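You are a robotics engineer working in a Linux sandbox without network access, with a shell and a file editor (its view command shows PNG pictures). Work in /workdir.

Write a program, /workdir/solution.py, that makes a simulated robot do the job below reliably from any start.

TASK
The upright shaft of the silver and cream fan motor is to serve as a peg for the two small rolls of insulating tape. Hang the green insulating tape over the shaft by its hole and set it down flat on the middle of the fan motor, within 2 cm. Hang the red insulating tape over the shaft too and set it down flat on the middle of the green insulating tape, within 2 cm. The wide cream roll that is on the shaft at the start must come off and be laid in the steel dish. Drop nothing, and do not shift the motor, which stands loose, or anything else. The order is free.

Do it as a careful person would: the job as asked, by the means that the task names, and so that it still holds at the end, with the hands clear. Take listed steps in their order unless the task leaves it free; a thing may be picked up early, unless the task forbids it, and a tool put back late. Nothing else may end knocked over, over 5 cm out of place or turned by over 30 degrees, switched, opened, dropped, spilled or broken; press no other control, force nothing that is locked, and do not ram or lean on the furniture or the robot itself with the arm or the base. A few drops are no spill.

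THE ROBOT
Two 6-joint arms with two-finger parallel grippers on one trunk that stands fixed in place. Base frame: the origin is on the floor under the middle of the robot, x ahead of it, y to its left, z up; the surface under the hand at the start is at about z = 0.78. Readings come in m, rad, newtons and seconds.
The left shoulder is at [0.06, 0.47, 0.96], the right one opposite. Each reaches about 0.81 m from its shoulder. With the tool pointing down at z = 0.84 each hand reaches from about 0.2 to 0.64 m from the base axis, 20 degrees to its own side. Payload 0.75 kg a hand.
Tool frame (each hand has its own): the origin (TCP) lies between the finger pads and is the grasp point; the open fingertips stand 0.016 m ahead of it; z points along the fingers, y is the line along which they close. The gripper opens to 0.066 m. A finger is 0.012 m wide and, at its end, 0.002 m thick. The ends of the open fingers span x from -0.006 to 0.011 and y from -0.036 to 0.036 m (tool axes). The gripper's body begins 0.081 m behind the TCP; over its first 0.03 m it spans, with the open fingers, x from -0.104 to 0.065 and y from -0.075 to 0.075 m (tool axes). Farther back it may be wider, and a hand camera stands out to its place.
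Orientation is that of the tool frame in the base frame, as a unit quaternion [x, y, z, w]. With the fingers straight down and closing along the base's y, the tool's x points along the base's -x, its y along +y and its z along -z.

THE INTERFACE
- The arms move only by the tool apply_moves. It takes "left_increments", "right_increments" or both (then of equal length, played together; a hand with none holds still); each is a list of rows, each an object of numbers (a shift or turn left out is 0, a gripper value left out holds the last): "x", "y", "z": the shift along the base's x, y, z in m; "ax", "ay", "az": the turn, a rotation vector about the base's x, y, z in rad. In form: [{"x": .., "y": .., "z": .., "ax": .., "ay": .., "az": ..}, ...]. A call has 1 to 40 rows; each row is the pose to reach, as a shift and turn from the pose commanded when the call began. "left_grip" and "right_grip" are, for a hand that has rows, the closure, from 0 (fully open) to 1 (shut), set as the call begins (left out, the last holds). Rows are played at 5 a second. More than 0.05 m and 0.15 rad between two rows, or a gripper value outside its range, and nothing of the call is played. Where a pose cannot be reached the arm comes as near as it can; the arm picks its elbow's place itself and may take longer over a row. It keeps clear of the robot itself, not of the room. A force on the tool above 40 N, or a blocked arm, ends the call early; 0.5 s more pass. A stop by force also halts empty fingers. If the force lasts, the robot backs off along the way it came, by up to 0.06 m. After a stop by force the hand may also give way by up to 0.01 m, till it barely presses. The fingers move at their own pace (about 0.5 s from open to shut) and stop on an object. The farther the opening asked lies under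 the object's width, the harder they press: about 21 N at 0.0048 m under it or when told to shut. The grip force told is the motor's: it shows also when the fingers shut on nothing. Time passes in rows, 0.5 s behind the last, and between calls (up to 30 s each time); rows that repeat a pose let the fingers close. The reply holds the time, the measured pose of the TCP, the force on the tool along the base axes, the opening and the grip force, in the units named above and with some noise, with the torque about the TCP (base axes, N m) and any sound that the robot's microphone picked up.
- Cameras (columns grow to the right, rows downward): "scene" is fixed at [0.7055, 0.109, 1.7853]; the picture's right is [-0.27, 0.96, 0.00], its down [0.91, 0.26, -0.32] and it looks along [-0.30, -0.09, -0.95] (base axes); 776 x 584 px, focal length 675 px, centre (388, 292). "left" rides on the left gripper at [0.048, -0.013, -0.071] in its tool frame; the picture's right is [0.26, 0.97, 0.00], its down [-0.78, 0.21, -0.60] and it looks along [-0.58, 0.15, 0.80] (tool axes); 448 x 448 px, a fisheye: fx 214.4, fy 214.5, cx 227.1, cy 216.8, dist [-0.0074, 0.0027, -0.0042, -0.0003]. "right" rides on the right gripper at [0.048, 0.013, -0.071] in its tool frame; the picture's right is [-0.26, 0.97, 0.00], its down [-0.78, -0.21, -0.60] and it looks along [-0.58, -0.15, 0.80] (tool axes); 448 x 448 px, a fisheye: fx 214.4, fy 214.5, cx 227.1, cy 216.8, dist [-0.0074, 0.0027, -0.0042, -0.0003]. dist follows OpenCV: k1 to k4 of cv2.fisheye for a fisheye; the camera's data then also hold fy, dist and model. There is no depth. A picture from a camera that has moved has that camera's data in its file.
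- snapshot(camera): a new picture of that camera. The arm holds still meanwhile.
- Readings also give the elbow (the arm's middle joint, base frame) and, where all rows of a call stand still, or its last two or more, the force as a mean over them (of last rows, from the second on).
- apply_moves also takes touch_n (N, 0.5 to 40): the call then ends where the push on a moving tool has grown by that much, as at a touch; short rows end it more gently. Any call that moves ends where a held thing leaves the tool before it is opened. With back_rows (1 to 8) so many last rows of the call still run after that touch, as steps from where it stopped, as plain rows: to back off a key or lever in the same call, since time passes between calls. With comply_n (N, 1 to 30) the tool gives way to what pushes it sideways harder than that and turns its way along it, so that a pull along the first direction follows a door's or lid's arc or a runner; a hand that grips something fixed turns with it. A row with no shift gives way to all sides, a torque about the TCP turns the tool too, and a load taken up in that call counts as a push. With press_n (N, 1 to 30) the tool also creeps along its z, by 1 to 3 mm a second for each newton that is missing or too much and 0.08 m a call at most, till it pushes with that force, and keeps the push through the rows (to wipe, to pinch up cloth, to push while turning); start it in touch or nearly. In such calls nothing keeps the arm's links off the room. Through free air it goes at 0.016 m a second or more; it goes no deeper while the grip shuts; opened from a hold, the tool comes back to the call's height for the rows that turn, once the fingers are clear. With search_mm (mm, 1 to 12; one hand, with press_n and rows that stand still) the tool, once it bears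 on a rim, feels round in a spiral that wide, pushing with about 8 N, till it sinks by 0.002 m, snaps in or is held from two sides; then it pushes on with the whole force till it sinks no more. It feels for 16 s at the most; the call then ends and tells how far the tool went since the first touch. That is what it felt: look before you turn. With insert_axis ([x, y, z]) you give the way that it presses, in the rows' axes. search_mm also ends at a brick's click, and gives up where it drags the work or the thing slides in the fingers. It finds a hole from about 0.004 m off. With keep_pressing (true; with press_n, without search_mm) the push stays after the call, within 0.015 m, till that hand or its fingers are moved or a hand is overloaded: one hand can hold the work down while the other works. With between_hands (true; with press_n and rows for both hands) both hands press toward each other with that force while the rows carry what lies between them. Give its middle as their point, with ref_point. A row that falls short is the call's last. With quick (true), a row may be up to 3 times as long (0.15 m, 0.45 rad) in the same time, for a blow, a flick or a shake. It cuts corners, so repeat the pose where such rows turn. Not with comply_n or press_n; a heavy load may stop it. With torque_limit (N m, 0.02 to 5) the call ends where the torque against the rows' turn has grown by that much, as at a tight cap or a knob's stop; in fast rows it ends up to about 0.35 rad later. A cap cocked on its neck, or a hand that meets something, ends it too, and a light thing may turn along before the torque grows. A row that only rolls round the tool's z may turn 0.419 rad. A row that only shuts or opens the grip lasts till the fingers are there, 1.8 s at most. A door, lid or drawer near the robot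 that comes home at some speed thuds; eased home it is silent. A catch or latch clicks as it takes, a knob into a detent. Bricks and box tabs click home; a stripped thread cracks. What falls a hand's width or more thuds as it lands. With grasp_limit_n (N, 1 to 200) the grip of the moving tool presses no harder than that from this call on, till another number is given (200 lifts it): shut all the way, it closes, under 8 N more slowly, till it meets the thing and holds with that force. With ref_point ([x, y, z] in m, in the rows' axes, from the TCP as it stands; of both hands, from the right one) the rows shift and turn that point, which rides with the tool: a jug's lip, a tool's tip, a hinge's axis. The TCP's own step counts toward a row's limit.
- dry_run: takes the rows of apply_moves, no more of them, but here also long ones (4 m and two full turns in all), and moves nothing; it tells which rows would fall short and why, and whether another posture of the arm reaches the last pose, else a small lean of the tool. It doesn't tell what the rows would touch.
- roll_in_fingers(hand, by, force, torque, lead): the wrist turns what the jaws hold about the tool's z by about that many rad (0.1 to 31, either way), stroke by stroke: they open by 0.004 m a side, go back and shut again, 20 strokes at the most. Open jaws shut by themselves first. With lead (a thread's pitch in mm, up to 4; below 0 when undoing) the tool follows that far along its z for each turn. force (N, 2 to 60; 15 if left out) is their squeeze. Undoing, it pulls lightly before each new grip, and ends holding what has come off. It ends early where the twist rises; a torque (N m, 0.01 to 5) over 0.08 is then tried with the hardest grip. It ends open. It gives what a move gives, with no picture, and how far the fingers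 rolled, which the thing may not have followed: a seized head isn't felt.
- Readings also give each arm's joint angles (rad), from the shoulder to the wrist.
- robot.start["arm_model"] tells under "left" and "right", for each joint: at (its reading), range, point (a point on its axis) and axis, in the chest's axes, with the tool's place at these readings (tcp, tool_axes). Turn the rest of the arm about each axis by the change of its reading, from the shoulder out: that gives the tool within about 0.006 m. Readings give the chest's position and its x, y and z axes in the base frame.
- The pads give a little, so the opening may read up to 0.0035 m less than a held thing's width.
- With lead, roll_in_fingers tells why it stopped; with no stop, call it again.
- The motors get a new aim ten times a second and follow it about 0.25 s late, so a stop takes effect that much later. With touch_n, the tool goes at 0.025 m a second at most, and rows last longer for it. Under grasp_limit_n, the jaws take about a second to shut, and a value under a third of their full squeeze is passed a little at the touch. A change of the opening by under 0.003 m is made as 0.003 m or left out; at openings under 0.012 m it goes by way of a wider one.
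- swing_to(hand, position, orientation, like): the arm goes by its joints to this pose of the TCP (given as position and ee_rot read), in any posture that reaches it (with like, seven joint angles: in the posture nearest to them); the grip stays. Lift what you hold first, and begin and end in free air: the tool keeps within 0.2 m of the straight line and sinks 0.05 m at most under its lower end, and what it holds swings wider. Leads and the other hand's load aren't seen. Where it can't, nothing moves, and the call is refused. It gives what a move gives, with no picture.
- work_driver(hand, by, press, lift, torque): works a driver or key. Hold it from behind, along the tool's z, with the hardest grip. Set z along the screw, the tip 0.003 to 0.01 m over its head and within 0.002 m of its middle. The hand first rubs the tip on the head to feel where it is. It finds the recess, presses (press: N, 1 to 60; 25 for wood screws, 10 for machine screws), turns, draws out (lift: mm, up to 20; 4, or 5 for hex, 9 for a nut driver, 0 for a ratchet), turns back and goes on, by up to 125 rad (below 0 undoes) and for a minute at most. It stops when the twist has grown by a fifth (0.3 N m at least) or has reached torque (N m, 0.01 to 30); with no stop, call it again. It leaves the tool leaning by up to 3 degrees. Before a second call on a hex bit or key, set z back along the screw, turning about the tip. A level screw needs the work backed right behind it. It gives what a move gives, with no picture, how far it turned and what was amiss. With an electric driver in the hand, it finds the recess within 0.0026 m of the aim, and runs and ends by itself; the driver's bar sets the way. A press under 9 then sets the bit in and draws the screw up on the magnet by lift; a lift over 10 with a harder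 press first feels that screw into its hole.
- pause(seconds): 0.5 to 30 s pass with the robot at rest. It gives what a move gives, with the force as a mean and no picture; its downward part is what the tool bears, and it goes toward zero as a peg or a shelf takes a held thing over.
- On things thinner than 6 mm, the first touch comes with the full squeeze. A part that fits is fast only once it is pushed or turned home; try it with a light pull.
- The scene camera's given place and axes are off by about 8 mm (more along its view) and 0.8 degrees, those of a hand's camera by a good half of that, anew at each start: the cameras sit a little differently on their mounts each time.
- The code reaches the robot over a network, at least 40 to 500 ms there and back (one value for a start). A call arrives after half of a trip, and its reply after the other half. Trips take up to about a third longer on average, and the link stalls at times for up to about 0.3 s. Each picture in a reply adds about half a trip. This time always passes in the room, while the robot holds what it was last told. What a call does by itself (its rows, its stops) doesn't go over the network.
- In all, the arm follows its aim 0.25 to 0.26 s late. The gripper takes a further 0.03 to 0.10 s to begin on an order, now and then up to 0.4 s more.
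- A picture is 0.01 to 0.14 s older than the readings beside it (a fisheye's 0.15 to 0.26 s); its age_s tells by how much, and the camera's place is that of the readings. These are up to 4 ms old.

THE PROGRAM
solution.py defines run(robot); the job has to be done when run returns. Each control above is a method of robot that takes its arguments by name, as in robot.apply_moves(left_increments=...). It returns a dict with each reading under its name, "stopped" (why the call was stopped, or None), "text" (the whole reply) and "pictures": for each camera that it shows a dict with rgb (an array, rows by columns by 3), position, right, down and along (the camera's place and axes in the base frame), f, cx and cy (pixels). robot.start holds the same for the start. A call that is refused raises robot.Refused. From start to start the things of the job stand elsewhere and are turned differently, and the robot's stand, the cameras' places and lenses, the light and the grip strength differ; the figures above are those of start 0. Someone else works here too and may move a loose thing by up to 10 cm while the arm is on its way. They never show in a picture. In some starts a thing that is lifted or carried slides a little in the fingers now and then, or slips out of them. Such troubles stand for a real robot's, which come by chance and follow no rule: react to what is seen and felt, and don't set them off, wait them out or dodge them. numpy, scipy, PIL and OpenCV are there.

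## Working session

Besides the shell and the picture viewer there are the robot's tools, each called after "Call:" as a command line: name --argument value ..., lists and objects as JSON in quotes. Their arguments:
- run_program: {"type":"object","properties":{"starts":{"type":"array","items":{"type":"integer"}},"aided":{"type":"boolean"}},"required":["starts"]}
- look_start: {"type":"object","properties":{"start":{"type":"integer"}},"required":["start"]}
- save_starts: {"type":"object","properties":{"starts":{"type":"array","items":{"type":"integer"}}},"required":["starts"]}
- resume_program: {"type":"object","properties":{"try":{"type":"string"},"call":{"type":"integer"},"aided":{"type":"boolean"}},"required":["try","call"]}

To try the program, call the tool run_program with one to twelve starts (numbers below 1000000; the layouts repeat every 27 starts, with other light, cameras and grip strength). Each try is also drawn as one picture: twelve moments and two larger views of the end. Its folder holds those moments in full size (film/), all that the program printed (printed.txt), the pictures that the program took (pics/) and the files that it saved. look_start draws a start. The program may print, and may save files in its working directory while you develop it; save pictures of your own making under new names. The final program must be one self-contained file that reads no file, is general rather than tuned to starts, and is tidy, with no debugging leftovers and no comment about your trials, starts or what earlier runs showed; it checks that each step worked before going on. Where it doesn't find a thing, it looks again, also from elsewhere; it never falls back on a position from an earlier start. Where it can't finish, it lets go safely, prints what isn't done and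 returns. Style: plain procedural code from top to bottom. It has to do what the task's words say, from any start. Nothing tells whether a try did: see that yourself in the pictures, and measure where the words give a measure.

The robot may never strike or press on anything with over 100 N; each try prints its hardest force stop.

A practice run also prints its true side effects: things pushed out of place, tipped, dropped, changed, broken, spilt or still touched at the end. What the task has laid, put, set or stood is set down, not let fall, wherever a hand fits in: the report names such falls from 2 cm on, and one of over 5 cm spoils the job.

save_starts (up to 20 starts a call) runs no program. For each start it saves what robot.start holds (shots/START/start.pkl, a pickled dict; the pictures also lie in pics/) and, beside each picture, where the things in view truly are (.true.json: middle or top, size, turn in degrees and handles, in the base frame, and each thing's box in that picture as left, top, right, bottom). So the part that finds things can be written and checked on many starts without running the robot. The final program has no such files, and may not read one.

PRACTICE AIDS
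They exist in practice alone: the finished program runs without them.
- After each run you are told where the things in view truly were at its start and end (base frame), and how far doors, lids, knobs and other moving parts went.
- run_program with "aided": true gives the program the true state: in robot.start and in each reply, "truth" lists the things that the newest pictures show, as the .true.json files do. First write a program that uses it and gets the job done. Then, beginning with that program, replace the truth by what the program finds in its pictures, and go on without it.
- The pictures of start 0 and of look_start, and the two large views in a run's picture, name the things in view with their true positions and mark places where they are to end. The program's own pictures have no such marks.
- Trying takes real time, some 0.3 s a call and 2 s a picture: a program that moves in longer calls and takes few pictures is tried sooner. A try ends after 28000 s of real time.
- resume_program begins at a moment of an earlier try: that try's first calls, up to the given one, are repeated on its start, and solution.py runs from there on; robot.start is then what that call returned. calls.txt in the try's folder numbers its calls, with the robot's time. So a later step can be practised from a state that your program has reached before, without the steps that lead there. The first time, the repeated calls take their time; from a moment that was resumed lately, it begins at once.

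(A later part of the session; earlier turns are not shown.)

```bash
cd /workdir; ls runs | tail -20; wc -l dev/*.py; cat runs/018_start34/log.txt | wc -l
```

```text
017_start28
017_start29
017_start30
017_start31
017_start32
017_start33
017_start34
017_start5
018_start23
018_start28
018_start32
018_start34
018_start35
018_start36
018_start39
018_start42
018_start47
018_start48
018_start5
018_start52
    26 dev/common.py
    29 dev/exp1.py
    11 dev/mont.py
    39 dev/motor_model.py
    44 dev/mv.py
    64 dev/p1_geometry.py
   247 dev/p2_vision.py
   264 dev/p3_arm.py
   432 dev/p4_task.py
    25 dev/replay.py
    23 dev/show.py
  1007 dev/sol.py
    23 dev/summ.py
   122 dev/vis.py
    62 dev/wrap.py
  2418 total
458
```

```bash
cd /workdir; cat dev/p4_task.py
```

```text
def still_holding(arm):
    if arm["holds"] and arm["gap"] < 0.5 * arm["grip"]["width"]:
        arm["holds"] = None
    return bool(arm["holds"])


def see_held(arm, view):
    """Measure how the held thing sits in the fingers. Where it has moved, try how far it may have pivoted in them."""
    last = in_room(arm, arm["holds"])
    shape, at, axes = last["shape"], last["at"], last["axes"]
    if not still_holding(arm):
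        raise Trouble(f"the {shape['name']} has slipped out of the fingers")
    thing = best_of([fit_shape(view, shape, at, at, axes, (0.003,) * 3 + (0.05,) * 3, ())])
    if not thing or thing["match"] < max(0.6, last["match"] - 0.1) or np.linalg.norm(thing["at"] - at) > 0.002:
        place, tool = view["tool"]
        pad = place + tool @ PAD
        pivots = [turn(tool[:, 1] * angle) for angle in (0, 0.12, -0.12, 0.25, -0.25, 0.45, -0.45, 0.7, -0.7)]
        thing = best_of([thing] + [find(view, shape, pad + pivot @ (at - pad), pivot @ axes, (), 0.012, 0.016, 0.1)
                                   for pivot in pivots])
    if not thing:
        raise Trouble(f"the {shape['name']} is not seen in the fingers")
    arm["holds"] = in_tool(arm, thing)
    return thing


def sight(arm, shape, at, reaches, rise, lean):
    """Look at what the hand holds, and for a shape that rests near at. Returns the shape as found, or None."""
    view = look(arm)
    others = [see_held(arm, view)] if arm["holds"] else []
    for reach in reaches:
        thing = find(view, shape, at, LEVEL, others, reach, rise, lean)
        if thing:
            return thing


def search(arm, shape, at, goals, *ranges):
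    """Look for a shape from one goal after the other until it is found, and learn the joint offsets anew from it."""
    for goal in goals:
        move(arm, goal, 0.1, 0.006)
        thing = sight(arm, shape, at, *ranges)
        if thing:
            arm["offset_doubt"] = np.eye(6) * 0.05 ** 2
            return learn_offsets(arm, thing, at[2])
    raise Trouble(f"the {arm['name']} hand does not find the {shape['name']}")


def close_in(arm, thing, z, goal_for, speed, within):
    """Go to a goal that hangs on a thing's place and look again, until the picture shows the hand there."""
    for slack in (2, 2, 3, 4):
        move(arm, goal_for(thing["at"]), speed, within)
        again = sight(arm, thing["shape"], thing["at"], [0.012], 0.006, 0.02)
        if not again:
            raise Trouble(f"the {thing['shape']['name']} is no longer where it was")
        thing = learn_offsets(arm, again, z)
        if np.linalg.norm(goal_miss(arm, goal_for(thing["at"]), arm["q"])[:3]) < slack * within:
            return thing
    raise Trouble(f"the {arm['name']} hand does not settle at the {thing['shape']['name']}")


# ---------------------------------------------------------------- choosing a grip
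# A grip says how far the fingers open to take and to let go, how thick the thing is between them, and where the pads
# go: so far behind and beside its middle, and so high over its underside. On the way there the hand stops and looks
# at stations (farther behind, higher, how exactly); it leaves in steps (back, up). The side, the lean and the swing
# are chosen for each case, so that the hand has the given room.
ACROSS = dict(opening=OPEN, loose=OPEN, width=2 * TAPE_RADIUS, behind=0.0, beside=0.0, height=0.0145,
              sides=[1], room=0.012, leave=[(0.04, 0.04)],
              stations=[(0.05, 0.10, 0.006), (0.04, 0.04, 0.004), (0.036, 0.002, 0.0012), (0, 0, 0.0016)])
BY_WALL = dict(opening=0.036, loose=0.024, width=ROLL_RADIUS - ROLL_HOLE, behind=0.007, beside=0.049, height=0.02,
               sides=[1, -1], room=0.003, leave=[(0.005, 0.025), (0.02, 0.04)],
               stations=[(0.07, 0.12, 0.006), (0.025, 0.065, 0.004), (0.005, 0.025, 0.0016), (0, 0, 0.0016)])
LEANS, SWINGS = (32, 36, 40, 44, 48, 52), (0, 35, -35, 50, -50, 70, -70, 90, -90, 105, -105, 120, -120, 135)
TRAVEL_Z, CARRY_Z = 1.02, 0.985
STAND_FRONT, STAND_TOP = 0.225, 0.925
ARM_LENGTH = 0.606


def grip_goal(grip, at, back=0.0, high=0.0):
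    up = leaning(grip["lean"])
    point = PAD + (grip["behind"] + back) * np.cross([0, 1, 0], up) - [0, grip["side"] * grip["beside"], 0]
    return make_goal(at + (grip["height"] + high) * UP, up, point, np.radians(grip["swing"]))


def hand_balls(gap):
    """Balls (x, y, z, radius in the tool frame) that cover the fingers, the cameras and the wrist."""
    half = [(0.004, gap / 2 + 0.002, 0.01, 0.006), (0, gap / 2 + 0.009, -0.015, 0.014), (0, gap / 2 + 0.017, -0.045, 0.024),
            (0.012, 0.058, -0.094, 0.023), (-0.012, 0.058, -0.094, 0.023),
            (0.05, 0.013, -0.08, 0.025), (-0.08, 0, -0.1, 0.035),
            (0, 0, -0.11, 0.045), (0, 0, -0.16, 0.04), (0, 0, -0.2, 0.04)]
    return np.vstack([half, np.multiply(half, [1, -1, 1, 1])])


def free_room(arm, q, gap, posts):
    """The least distance between the hand and the robot's stand or any of the posts (place of the top, radius)."""
    place, axes = true_pose(arm, q)
    balls = hand_balls(gap)
    centres = place + balls[:, :3] @ axes.T
    beyond = [(centres[:, 0] - STAND_FRONT, centres[:, 2] - STAND_TOP)]
    beyond += [(np.linalg.norm(flat(centres - top), axis=1) - radius, centres[:, 2] - top[2]) for top, radius in posts]
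    return np.min(np.linalg.norm(np.maximum(beyond, 0), axis=1) - balls[:, 3])


def reaching(arm, goal):
    """The joint angles for a goal, and how far that stretches the arm (1 where it is straight or falls short)."""
    way = goal["at"] - arm["shoulder"]
    q = np.array([np.arctan2(way[1], way[0]) * arm["joint_axes"][0, 2], 0.0, 1.6, 0.0, 0.9, 0.0])
    for part in (dict(goal, at=flat(goal["at"]) + TRAVEL_Z * UP), goal):
        q = joints_for(arm, part, q, 20)
    place, axes = true_pose(arm, q)
    stretch = np.linalg.norm(place + axes @ arm["wrist"] - arm["shoulder"]) / ARM_LENGTH
    return q, stretch if np.linalg.norm(goal_miss(arm, goal, q)) < 0.015 else 1.0


def room_on_the_way(arm, grip, at, obstacles):
    """The least free room at the grip's stations (what the thing lies on is no obstacle); below 0 if out of reach."""
    posts = [(other["at"] + top * UP, radius) for other in obstacles for _, radius, _, top in other["shape"]["solids"]]
    posts = [(top, radius) for top, radius in posts if apart(top, at) > radius or top[2] > at[2] + 0.04]
    room = np.inf
    for back, high, _ in grip["stations"][::-1]:
        if room > 0:
            q, stretch = reaching(arm, grip_goal(grip, at, back, high))
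            room = min(room, free_room(arm, q, grip["opening"], posts)) if stretch < 0.98 else -1
    return room


def choose_grip(arms, grip, at, seat, obstacles):
    """The plainest arm, lean and swing that reach the thing and its seat, and leave the hand enough room."""
    best = (0, None, None)
    for arm in sorted(arms, key=lambda arm: apart(at, arm["shoulder"])):
        costs = {}
        for lean in LEANS:
            over = [grip_goal(dict(grip, side=1, lean=lean, swing=0), flat(place) + CARRY_Z * UP) for place in (at, seat)]
            stretch = max(reaching(arm, goal)[1] for goal in over)
            if stretch < 0.98:
                costs[lean] = abs(lean - 37) + 400 * max(0, stretch - 0.93)
        for swing, side, lean in product(SWINGS, grip["sides"], sorted(costs, key=costs.get)[:4]):
            chosen = dict(grip, side=side, lean=lean, swing=swing)
            room = room_on_the_way(arm, chosen, at, obstacles)
            if room > grip["room"]:
                return arm, chosen
            if room > best[0]:
                best = (room, arm, chosen)
    if not best[1]:
        raise Trouble("no hand can take it where it lies")
    return best[1:]


# ---------------------------------------------------------------- taking and placing

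def rise(arm, z):
    """Take the fingers straight up to z; where the arm is too short for that, lean them forward on the way."""
    here = where_now(arm, dict(point=PAD))
    if z > here["at"][2] + 0.005:
        goal = dict(here, at=flat(here["at"]) + z * UP)
        move(arm, goal if joints_for(arm, goal, arm["q"])[2] > ELBOW_LEAST + 0.05 else dict(goal, up=leaning(60)), 0.08)


def go_over(arm, grip, thing):
    """Go to the grip's first station from above, and find the thing from there."""
    at = thing["at"]
    first = grip_goal(grip, at, *grip["stations"][0][:2])
    over = dict(first, at=flat(first["at"]) + TRAVEL_Z * UP)
    if arm["parked"]:
        move(arm, dict(over, swing=0.0), 0.15)
    rise(arm, TRAVEL_Z - 0.02)
    if abs(where_now(arm, over)["swing"] - over["swing"]) > 0.2:
        move(arm, over)
    set_gap(arm, grip["opening"])
    return search(arm, thing["shape"], at, [first, grip_goal(grip, at, 0.1, TRAVEL_Z - at[2])], [0.05], 0.03, 0.12)


def way_out(thing, obstacles):
    """The level shift that takes a thing clear of the rims of those that stand close beside it."""
    by = np.zeros(3)
    for other in obstacles:
        away = flat(thing["at"] - other["at"])
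        beyond_rim = np.linalg.norm(away) - other["shape"]["radius"]
        if beyond_rim > 0:
            by += unit(away) * max(0, thing["shape"]["radius"] + 0.012 - beyond_rim)
    return by


def approach(arm, grip, thing, seat, obstacles):
    """Close in on the thing station by station. Returns it as last seen, and the way out from its neighbours."""
    z = thing["at"][2]
    thing = go_over(arm, grip, thing)
    view = look(arm)
    obstacles = [find(view, other["shape"], other["at"], LEVEL, [thing], 0.05, 0.008, 0.03) or other
                 for other in obstacles if apart(other["at"], thing["at"]) < 0.25]
    aside = way_out(thing, obstacles)
    if room_on_the_way(arm, grip, thing["at"], obstacles) < 0.4 * grip["room"]:
        grip = choose_grip([arm], grip, thing["at"], seat, obstacles)[1]
        thing = go_over(arm, grip, thing)
    arm["grip"] = grip
    for back, high, within in grip["stations"][1:]:
        thing = close_in(arm, thing, z, lambda at: grip_goal(grip, at, back, high), 0.04 + high, within)
    return thing, aside


def take(arms, grip, thing, seat, obstacles):
    """Choose a hand and grip the thing. Returns the arm."""
    arm, grip = choose_grip(arms, grip, thing["at"], seat, obstacles)
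    # A thing that has come to lie on another may lean: the offsets learnt from it serve only to grip it.
    offsets, may_lean = arm["offsets"], thing["on"] and arm["last_look"] is not None
    try:
        thing, aside = approach(arm, grip, thing, seat, obstacles)
        held = in_tool(arm, thing)
    finally:
        arm["offsets"] = offsets if may_lean else arm["offsets"]
    set_gap(arm, 0)
    if abs(arm["gap"] - grip["width"]) > 0.005:
        set_gap(arm, grip["opening"])
        raise Trouble(f"the fingers did not close properly on the {thing['shape']['name']}")
    arm["holds"], arm["taken_from"] = held, in_room(arm, held)["at"] + aside
    see_held(arm, look(arm))
    if aside.any():
        shift(arm, aside + 0.006 * UP, 0.03)
    return arm


def held_goal(arm, at, swing=0.0):
    """The goal that puts the underside of the held thing level at this place."""
    up = arm["holds"]["axes"][:, 2]
    if degrees_between(up, leaning(max(arm["grip"]["lean"], 44))) > 17:
        raise Unsteady(f"the {arm['holds']['shape']['name']} has turned too far in the fingers")
    return make_goal(at, up, arm["holds"]["at"], swing)


def lift(arm):
    """Raise the held thing straight up until it clears the shaft, and bring the hand into the arm's plane."""
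    start = where_now(arm, dict(point=arm["holds"]["at"]))
    for z in [start["at"][2] + 0.04] * int(start["at"][2] < CARRY_Z - 0.06) + [CARRY_Z]:
        move(arm, held_goal(arm, flat(start["at"]) + z * UP, start["swing"]), 0.07, 0.006)
        see_held(arm, look(arm))
        if (PAD - arm["holds"]["at"]) @ arm["holds"]["axes"][:, 2] > arm["grip"]["height"] + 0.009:
            raise Unsteady(f"the {arm['holds']['shape']['name']} has slid to the fingertips")
    if abs(start["swing"]) > 0.2:
        move(arm, held_goal(arm, flat(start["at"]) + CARRY_Z * UP))
        see_held(arm, look(arm))


def lower_onto(arm, step, at):
    """Carry the held thing over the step's base near at, and lower it until it rests there. Returns the base."""
    def goal_for(middle, back, aside, high):
        ahead = unit(flat(middle - arm["shoulder"]))
        left = arm["grip"]["side"] * aside
        return held_goal(arm, middle - back * ahead + left * np.cross(UP, ahead) + (step["seat"] + high) * UP)

    carried = CARRY_Z - at[2] - step["seat"]
    views = [goal_for(at, *view, carried) for view in step["views"]]
    base = search(arm, step["base"], at, views, [0.05, 0.13], 0.012, 0.05)
    if apart(base["at"], at) > 0.05:
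        views = [goal_for(base["at"], *view, carried) for view in step["views"]]
        base = search(arm, step["base"], base["at"], views, [0.05], 0.012, 0.05)
    for back, aside, high, within in step["stations"]:
        base = close_in(arm, base, at[2], lambda middle: goal_for(middle, back, aside, high), 0.06, within)
    for high in (0.007, -0.002, -0.004, -0.007):
        move(arm, goal_for(base["at"], back, aside, high), 0.03, 0.0015 if high > 0 else None)
        if (see_held(arm, look(arm))["at"] - base["at"])[2] < step["seat"] + 0.0025:
            return base
    raise Trouble(f"the {step['thing']['name']} does not come down on the {step['base']['name']}")


def let_go(arm):
    set_gap(arm, arm["grip"]["loose"])
    arm["holds"] = None
    for back, up in arm["grip"]["leave"]:
        shift(arm, up * UP - back * heading(arm), 0.05)


def lies_right(arm, step, base):
    """Whether the hand's camera shows the step's thing flat on its seat; it looks from two places if need be."""
    for by in (0, 0.03):
        shift(arm, by * (UP - heading(arm)))
        view = look(arm)
        thing = find(view, step["thing"], base["at"] + step["seat"] * UP, LEVEL, [base], 0.02, 0.01, 0.1)
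        if thing:
            base = find(view, base["shape"], base["at"], LEVEL, [thing], 0.012, 0.006, 0.02) or base
            if (apart(thing["at"], base["at"]) < step["within"] and degrees_between(thing["axes"][:, 2], base["axes"][:, 2]) < 7
                    and abs((thing["at"] - base["at"])[2] - step["seat"]) < 0.005):
                return True
    return False


def put_back(arm):
    """Set the held thing down where it was taken, and let go. If it has pivoted, the ground turns it level again."""
    grip, held, at = arm["grip"], arm["holds"], arm["taken_from"]
    up, held_up = leaning(grip["lean"]), held["axes"][:, 2]
    down = make_goal(at + 0.01 * UP, up, held["at"] + 0.01 * held_up, np.radians(grip["swing"]))
    here = where_now(arm, down)
    if apart(here["at"], at) > 0.02 or abs(here["swing"] - down["swing"]) > 0.2:
        hanging = 0.01 + held["shape"]["radius"] * np.linalg.norm(np.cross(up, held_up))
        rise(arm, TRAVEL_Z)
        move(arm, dict(down, at=flat(at) + (CARRY_Z + hanging) * UP), 0.1, 0.004)
    move(arm, down, 0.05, 0.004)
    let_go(arm)


def park(arm):
    """Put down whatever the hand still holds, and take the arm to its side, out of the scene camera's way."""
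    if arm["parked"]:
        return
    if arm["command"] is not None:
        if still_holding(arm):
            put_back(arm)
        rise(arm, TRAVEL_Z - 0.02)
        here = where_now(arm, dict(point=PAD))
        if abs(here["swing"]) > 0.2:
            move(arm, dict(here, swing=0.0))
    swing_to(arm, joints_for(arm, park_goal(arm), np.array([0, -0.5, 2.3, 0, 0.1, 0]), 30))
    arm["parked"] = True


# ---------------------------------------------------------------- the job
# A step puts a thing on a base, its underside at the height of the seat and its middle within so much of the base's.
# The base is sought from the views (behind, aside); the stations are (behind, aside, higher, how exactly).

def tape_step(tape, base, seat, within, words):
    return dict(thing=tape, grip=ACROSS, base=base, seat=seat, on_motor=seat, within=within, words=words,
                views=[(0.04, 0), (0.09, -0.06), (0.09, 0.06)],
                stations=[(0, 0, SHAFT_TOP + 0.02 - seat, 0.002), (0, 0, SHAFT_TOP - 0.02 - seat, 0.003),
                          (0, 0, 0.03, 0.0015)])


STEPS = [dict(thing=ROLL, grip=BY_WALL, base=DISH, seat=DISH_FLOOR, on_motor=0.0, within=0.015,
              words="the cream roll is not laid in the steel dish",
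              views=[(0.08, -0.08), (0.02, -0.05), (0.14, -0.02)],
              stations=[(0.05, -0.04, 0.1, 0.005), (0.02, -0.015, 0.055, 0.003), (0, -0.002, 0.037, 0.0015)]),
         tape_step(GREEN, MOTOR, HUB_SEAT, 0.006, "the green tape does not lie on the motor, over the shaft"),
         tape_step(RED, MOTOR_UNDER_TAPE, HUB_SEAT + TAPE_HEIGHT, 0.012,
                   "the red tape does not lie on the green one, over the shaft")]
SOUGHT = [(RED, 0.83), (GREEN, 0.83), (ROLL, 0.83), (MOTOR, MOTOR_Z), (DISH, DISH_Z)]


def at_height(thing, z):
    """Where a roughly seen thing is if it rests at height z: along the line of sight."""
    ray = thing["seen_at"] - thing["seen_from"]
    return thing["seen_from"] + ray * (z - thing["seen_from"][2]) / ray[2]


def note_things(view, middle, reach, lean, seen, names):
    """Search a picture for the named things that are not yet in seen, and add them."""
    for shape, z in SOUGHT:
        if shape["name"] in names and shape["name"] not in seen:
            thing = find(view, shape, middle + z * UP, LEVEL, list(seen.values()), reach, 0.06, lean)
            if thing:
                seen[shape["name"]] = dict(thing, seen_at=thing["at"], seen_from=view["eye"])


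def survey(robot, arms, things, needed):
    """Bring things up to date with the scene camera, and with the hands' cameras where a needed one doesn't show."""
    seen = {}
    scene = make_view(robot.snapshot(camera="scene")["pictures"]["scene"])
    note_things(scene, np.array([0.45, 0, 0]), 0.45, 0.02, seen, [shape["name"] for shape, _ in SOUGHT])
    for arm in arms:
        for goal in (lookout_goal(arm, 0.75), lookout_goal(arm, 0.2)):
            if set(needed) - set(seen):
                set_gap(arm, OPEN)
                move(arm, goal, 0.15)
                note_things(look(arm), flat(goal["at"]) + [0.07, 0, 0], 0.25, 0.12, seen, needed)
        park(arm)
    things.update(seen)
    for name in sorted(set(needed) - set(seen)):
        raise Trouble(f"the {name} is not seen anywhere")
    for base, z in ((MOTOR, MOTOR_Z), (DISH, DISH_Z)):
        if base["name"] in seen:
            seen[base["name"]]["at"] = at_height(seen[base["name"]], z)
    for step in STEPS:
        thing = seen.get(step["thing"]["name"])
        if thing:
            thing.update(at=at_height(thing, TABLE_Z), on=None)
            for base, z in ((DISH, DISH_Z + DISH_FLOOR), (MOTOR, MOTOR_Z + step["on_motor"])):
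                if base["name"] in things and apart(at_height(thing, z), things[base["name"]]["at"]) < 0.06:
                    thing.update(at=at_height(thing, z), on=base["name"])
    return seen


def do_step(arms, step, things):
    """Take the step's thing from wherever it lies, set it on its base and check how it lies there."""
    thing, at = things[step["thing"]["name"]], things[step["base"]["name"]]["at"]
    obstacles = [other for other in things.values() if other is not thing]
    grip = dict(step["grip"], opening=step["grip"]["loose"]) if thing["on"] == DISH["name"] else step["grip"]
    arm = take(arms, grip, thing, at + step["seat"] * UP, obstacles)
    for tries_left in (2, 1, 0):
        try:
            lift(arm)
            base = lower_onto(arm, step, at)
            break
        except Trouble as trouble:
            if isinstance(trouble, Unsteady) or not tries_left or not still_holding(arm):
                raise
            print(f"Trying again, because {trouble}.")
    let_go(arm)
    if not lies_right(arm, step, base):
        raise Trouble(f"the {step['thing']['name']} does not lie flat on its seat")


def run(robot):
    arms = [make_arm(robot, "left"), make_arm(robot, "right")]
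    things, done, mishaps = {}, [False] * len(STEPS), 0
    for arm in arms:
        park(arm)
        if not find_camera_mount(arm):
            move(arm, lookout_goal(arm, 0.75), 0.15)
            find_camera_mount(arm)
    while mishaps < 12:
        try:
            for arm in arms:
                park(arm)
            step = None if all(done) else STEPS[done.index(False)]
            seen = survey(robot, arms, things, [step["thing"]["name"], step["base"]["name"]] if step else [])
            for k, earlier in enumerate(STEPS):
                thing = seen.get(earlier["thing"]["name"])
                if done[k] and thing and thing["on"] != earlier["base"]["name"]:
                    done[k] = False
                    raise Trouble(earlier["words"] + " any more")
            if not step:
                break
            do_step(arms, step, things)
            done[done.index(False)] = True
        except (Trouble, robot.Refused) as trouble:
            print(f"Starting the step afresh, because {trouble}.")
            mishaps += 1
    for arm in arms:
        try:
            park(arm)
        except (Trouble, robot.Refused) as trouble:
            print(f"The {arm['name']} hand is not clear: {trouble}.")
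    for step, is_done in zip(STEPS, done):
        if not is_done:
            print(f"Not done: {step['words']}.")
    if all(done):
        print("Done: the cream roll lies in the dish, the green tape on the motor and the red tape on the green one.")
```

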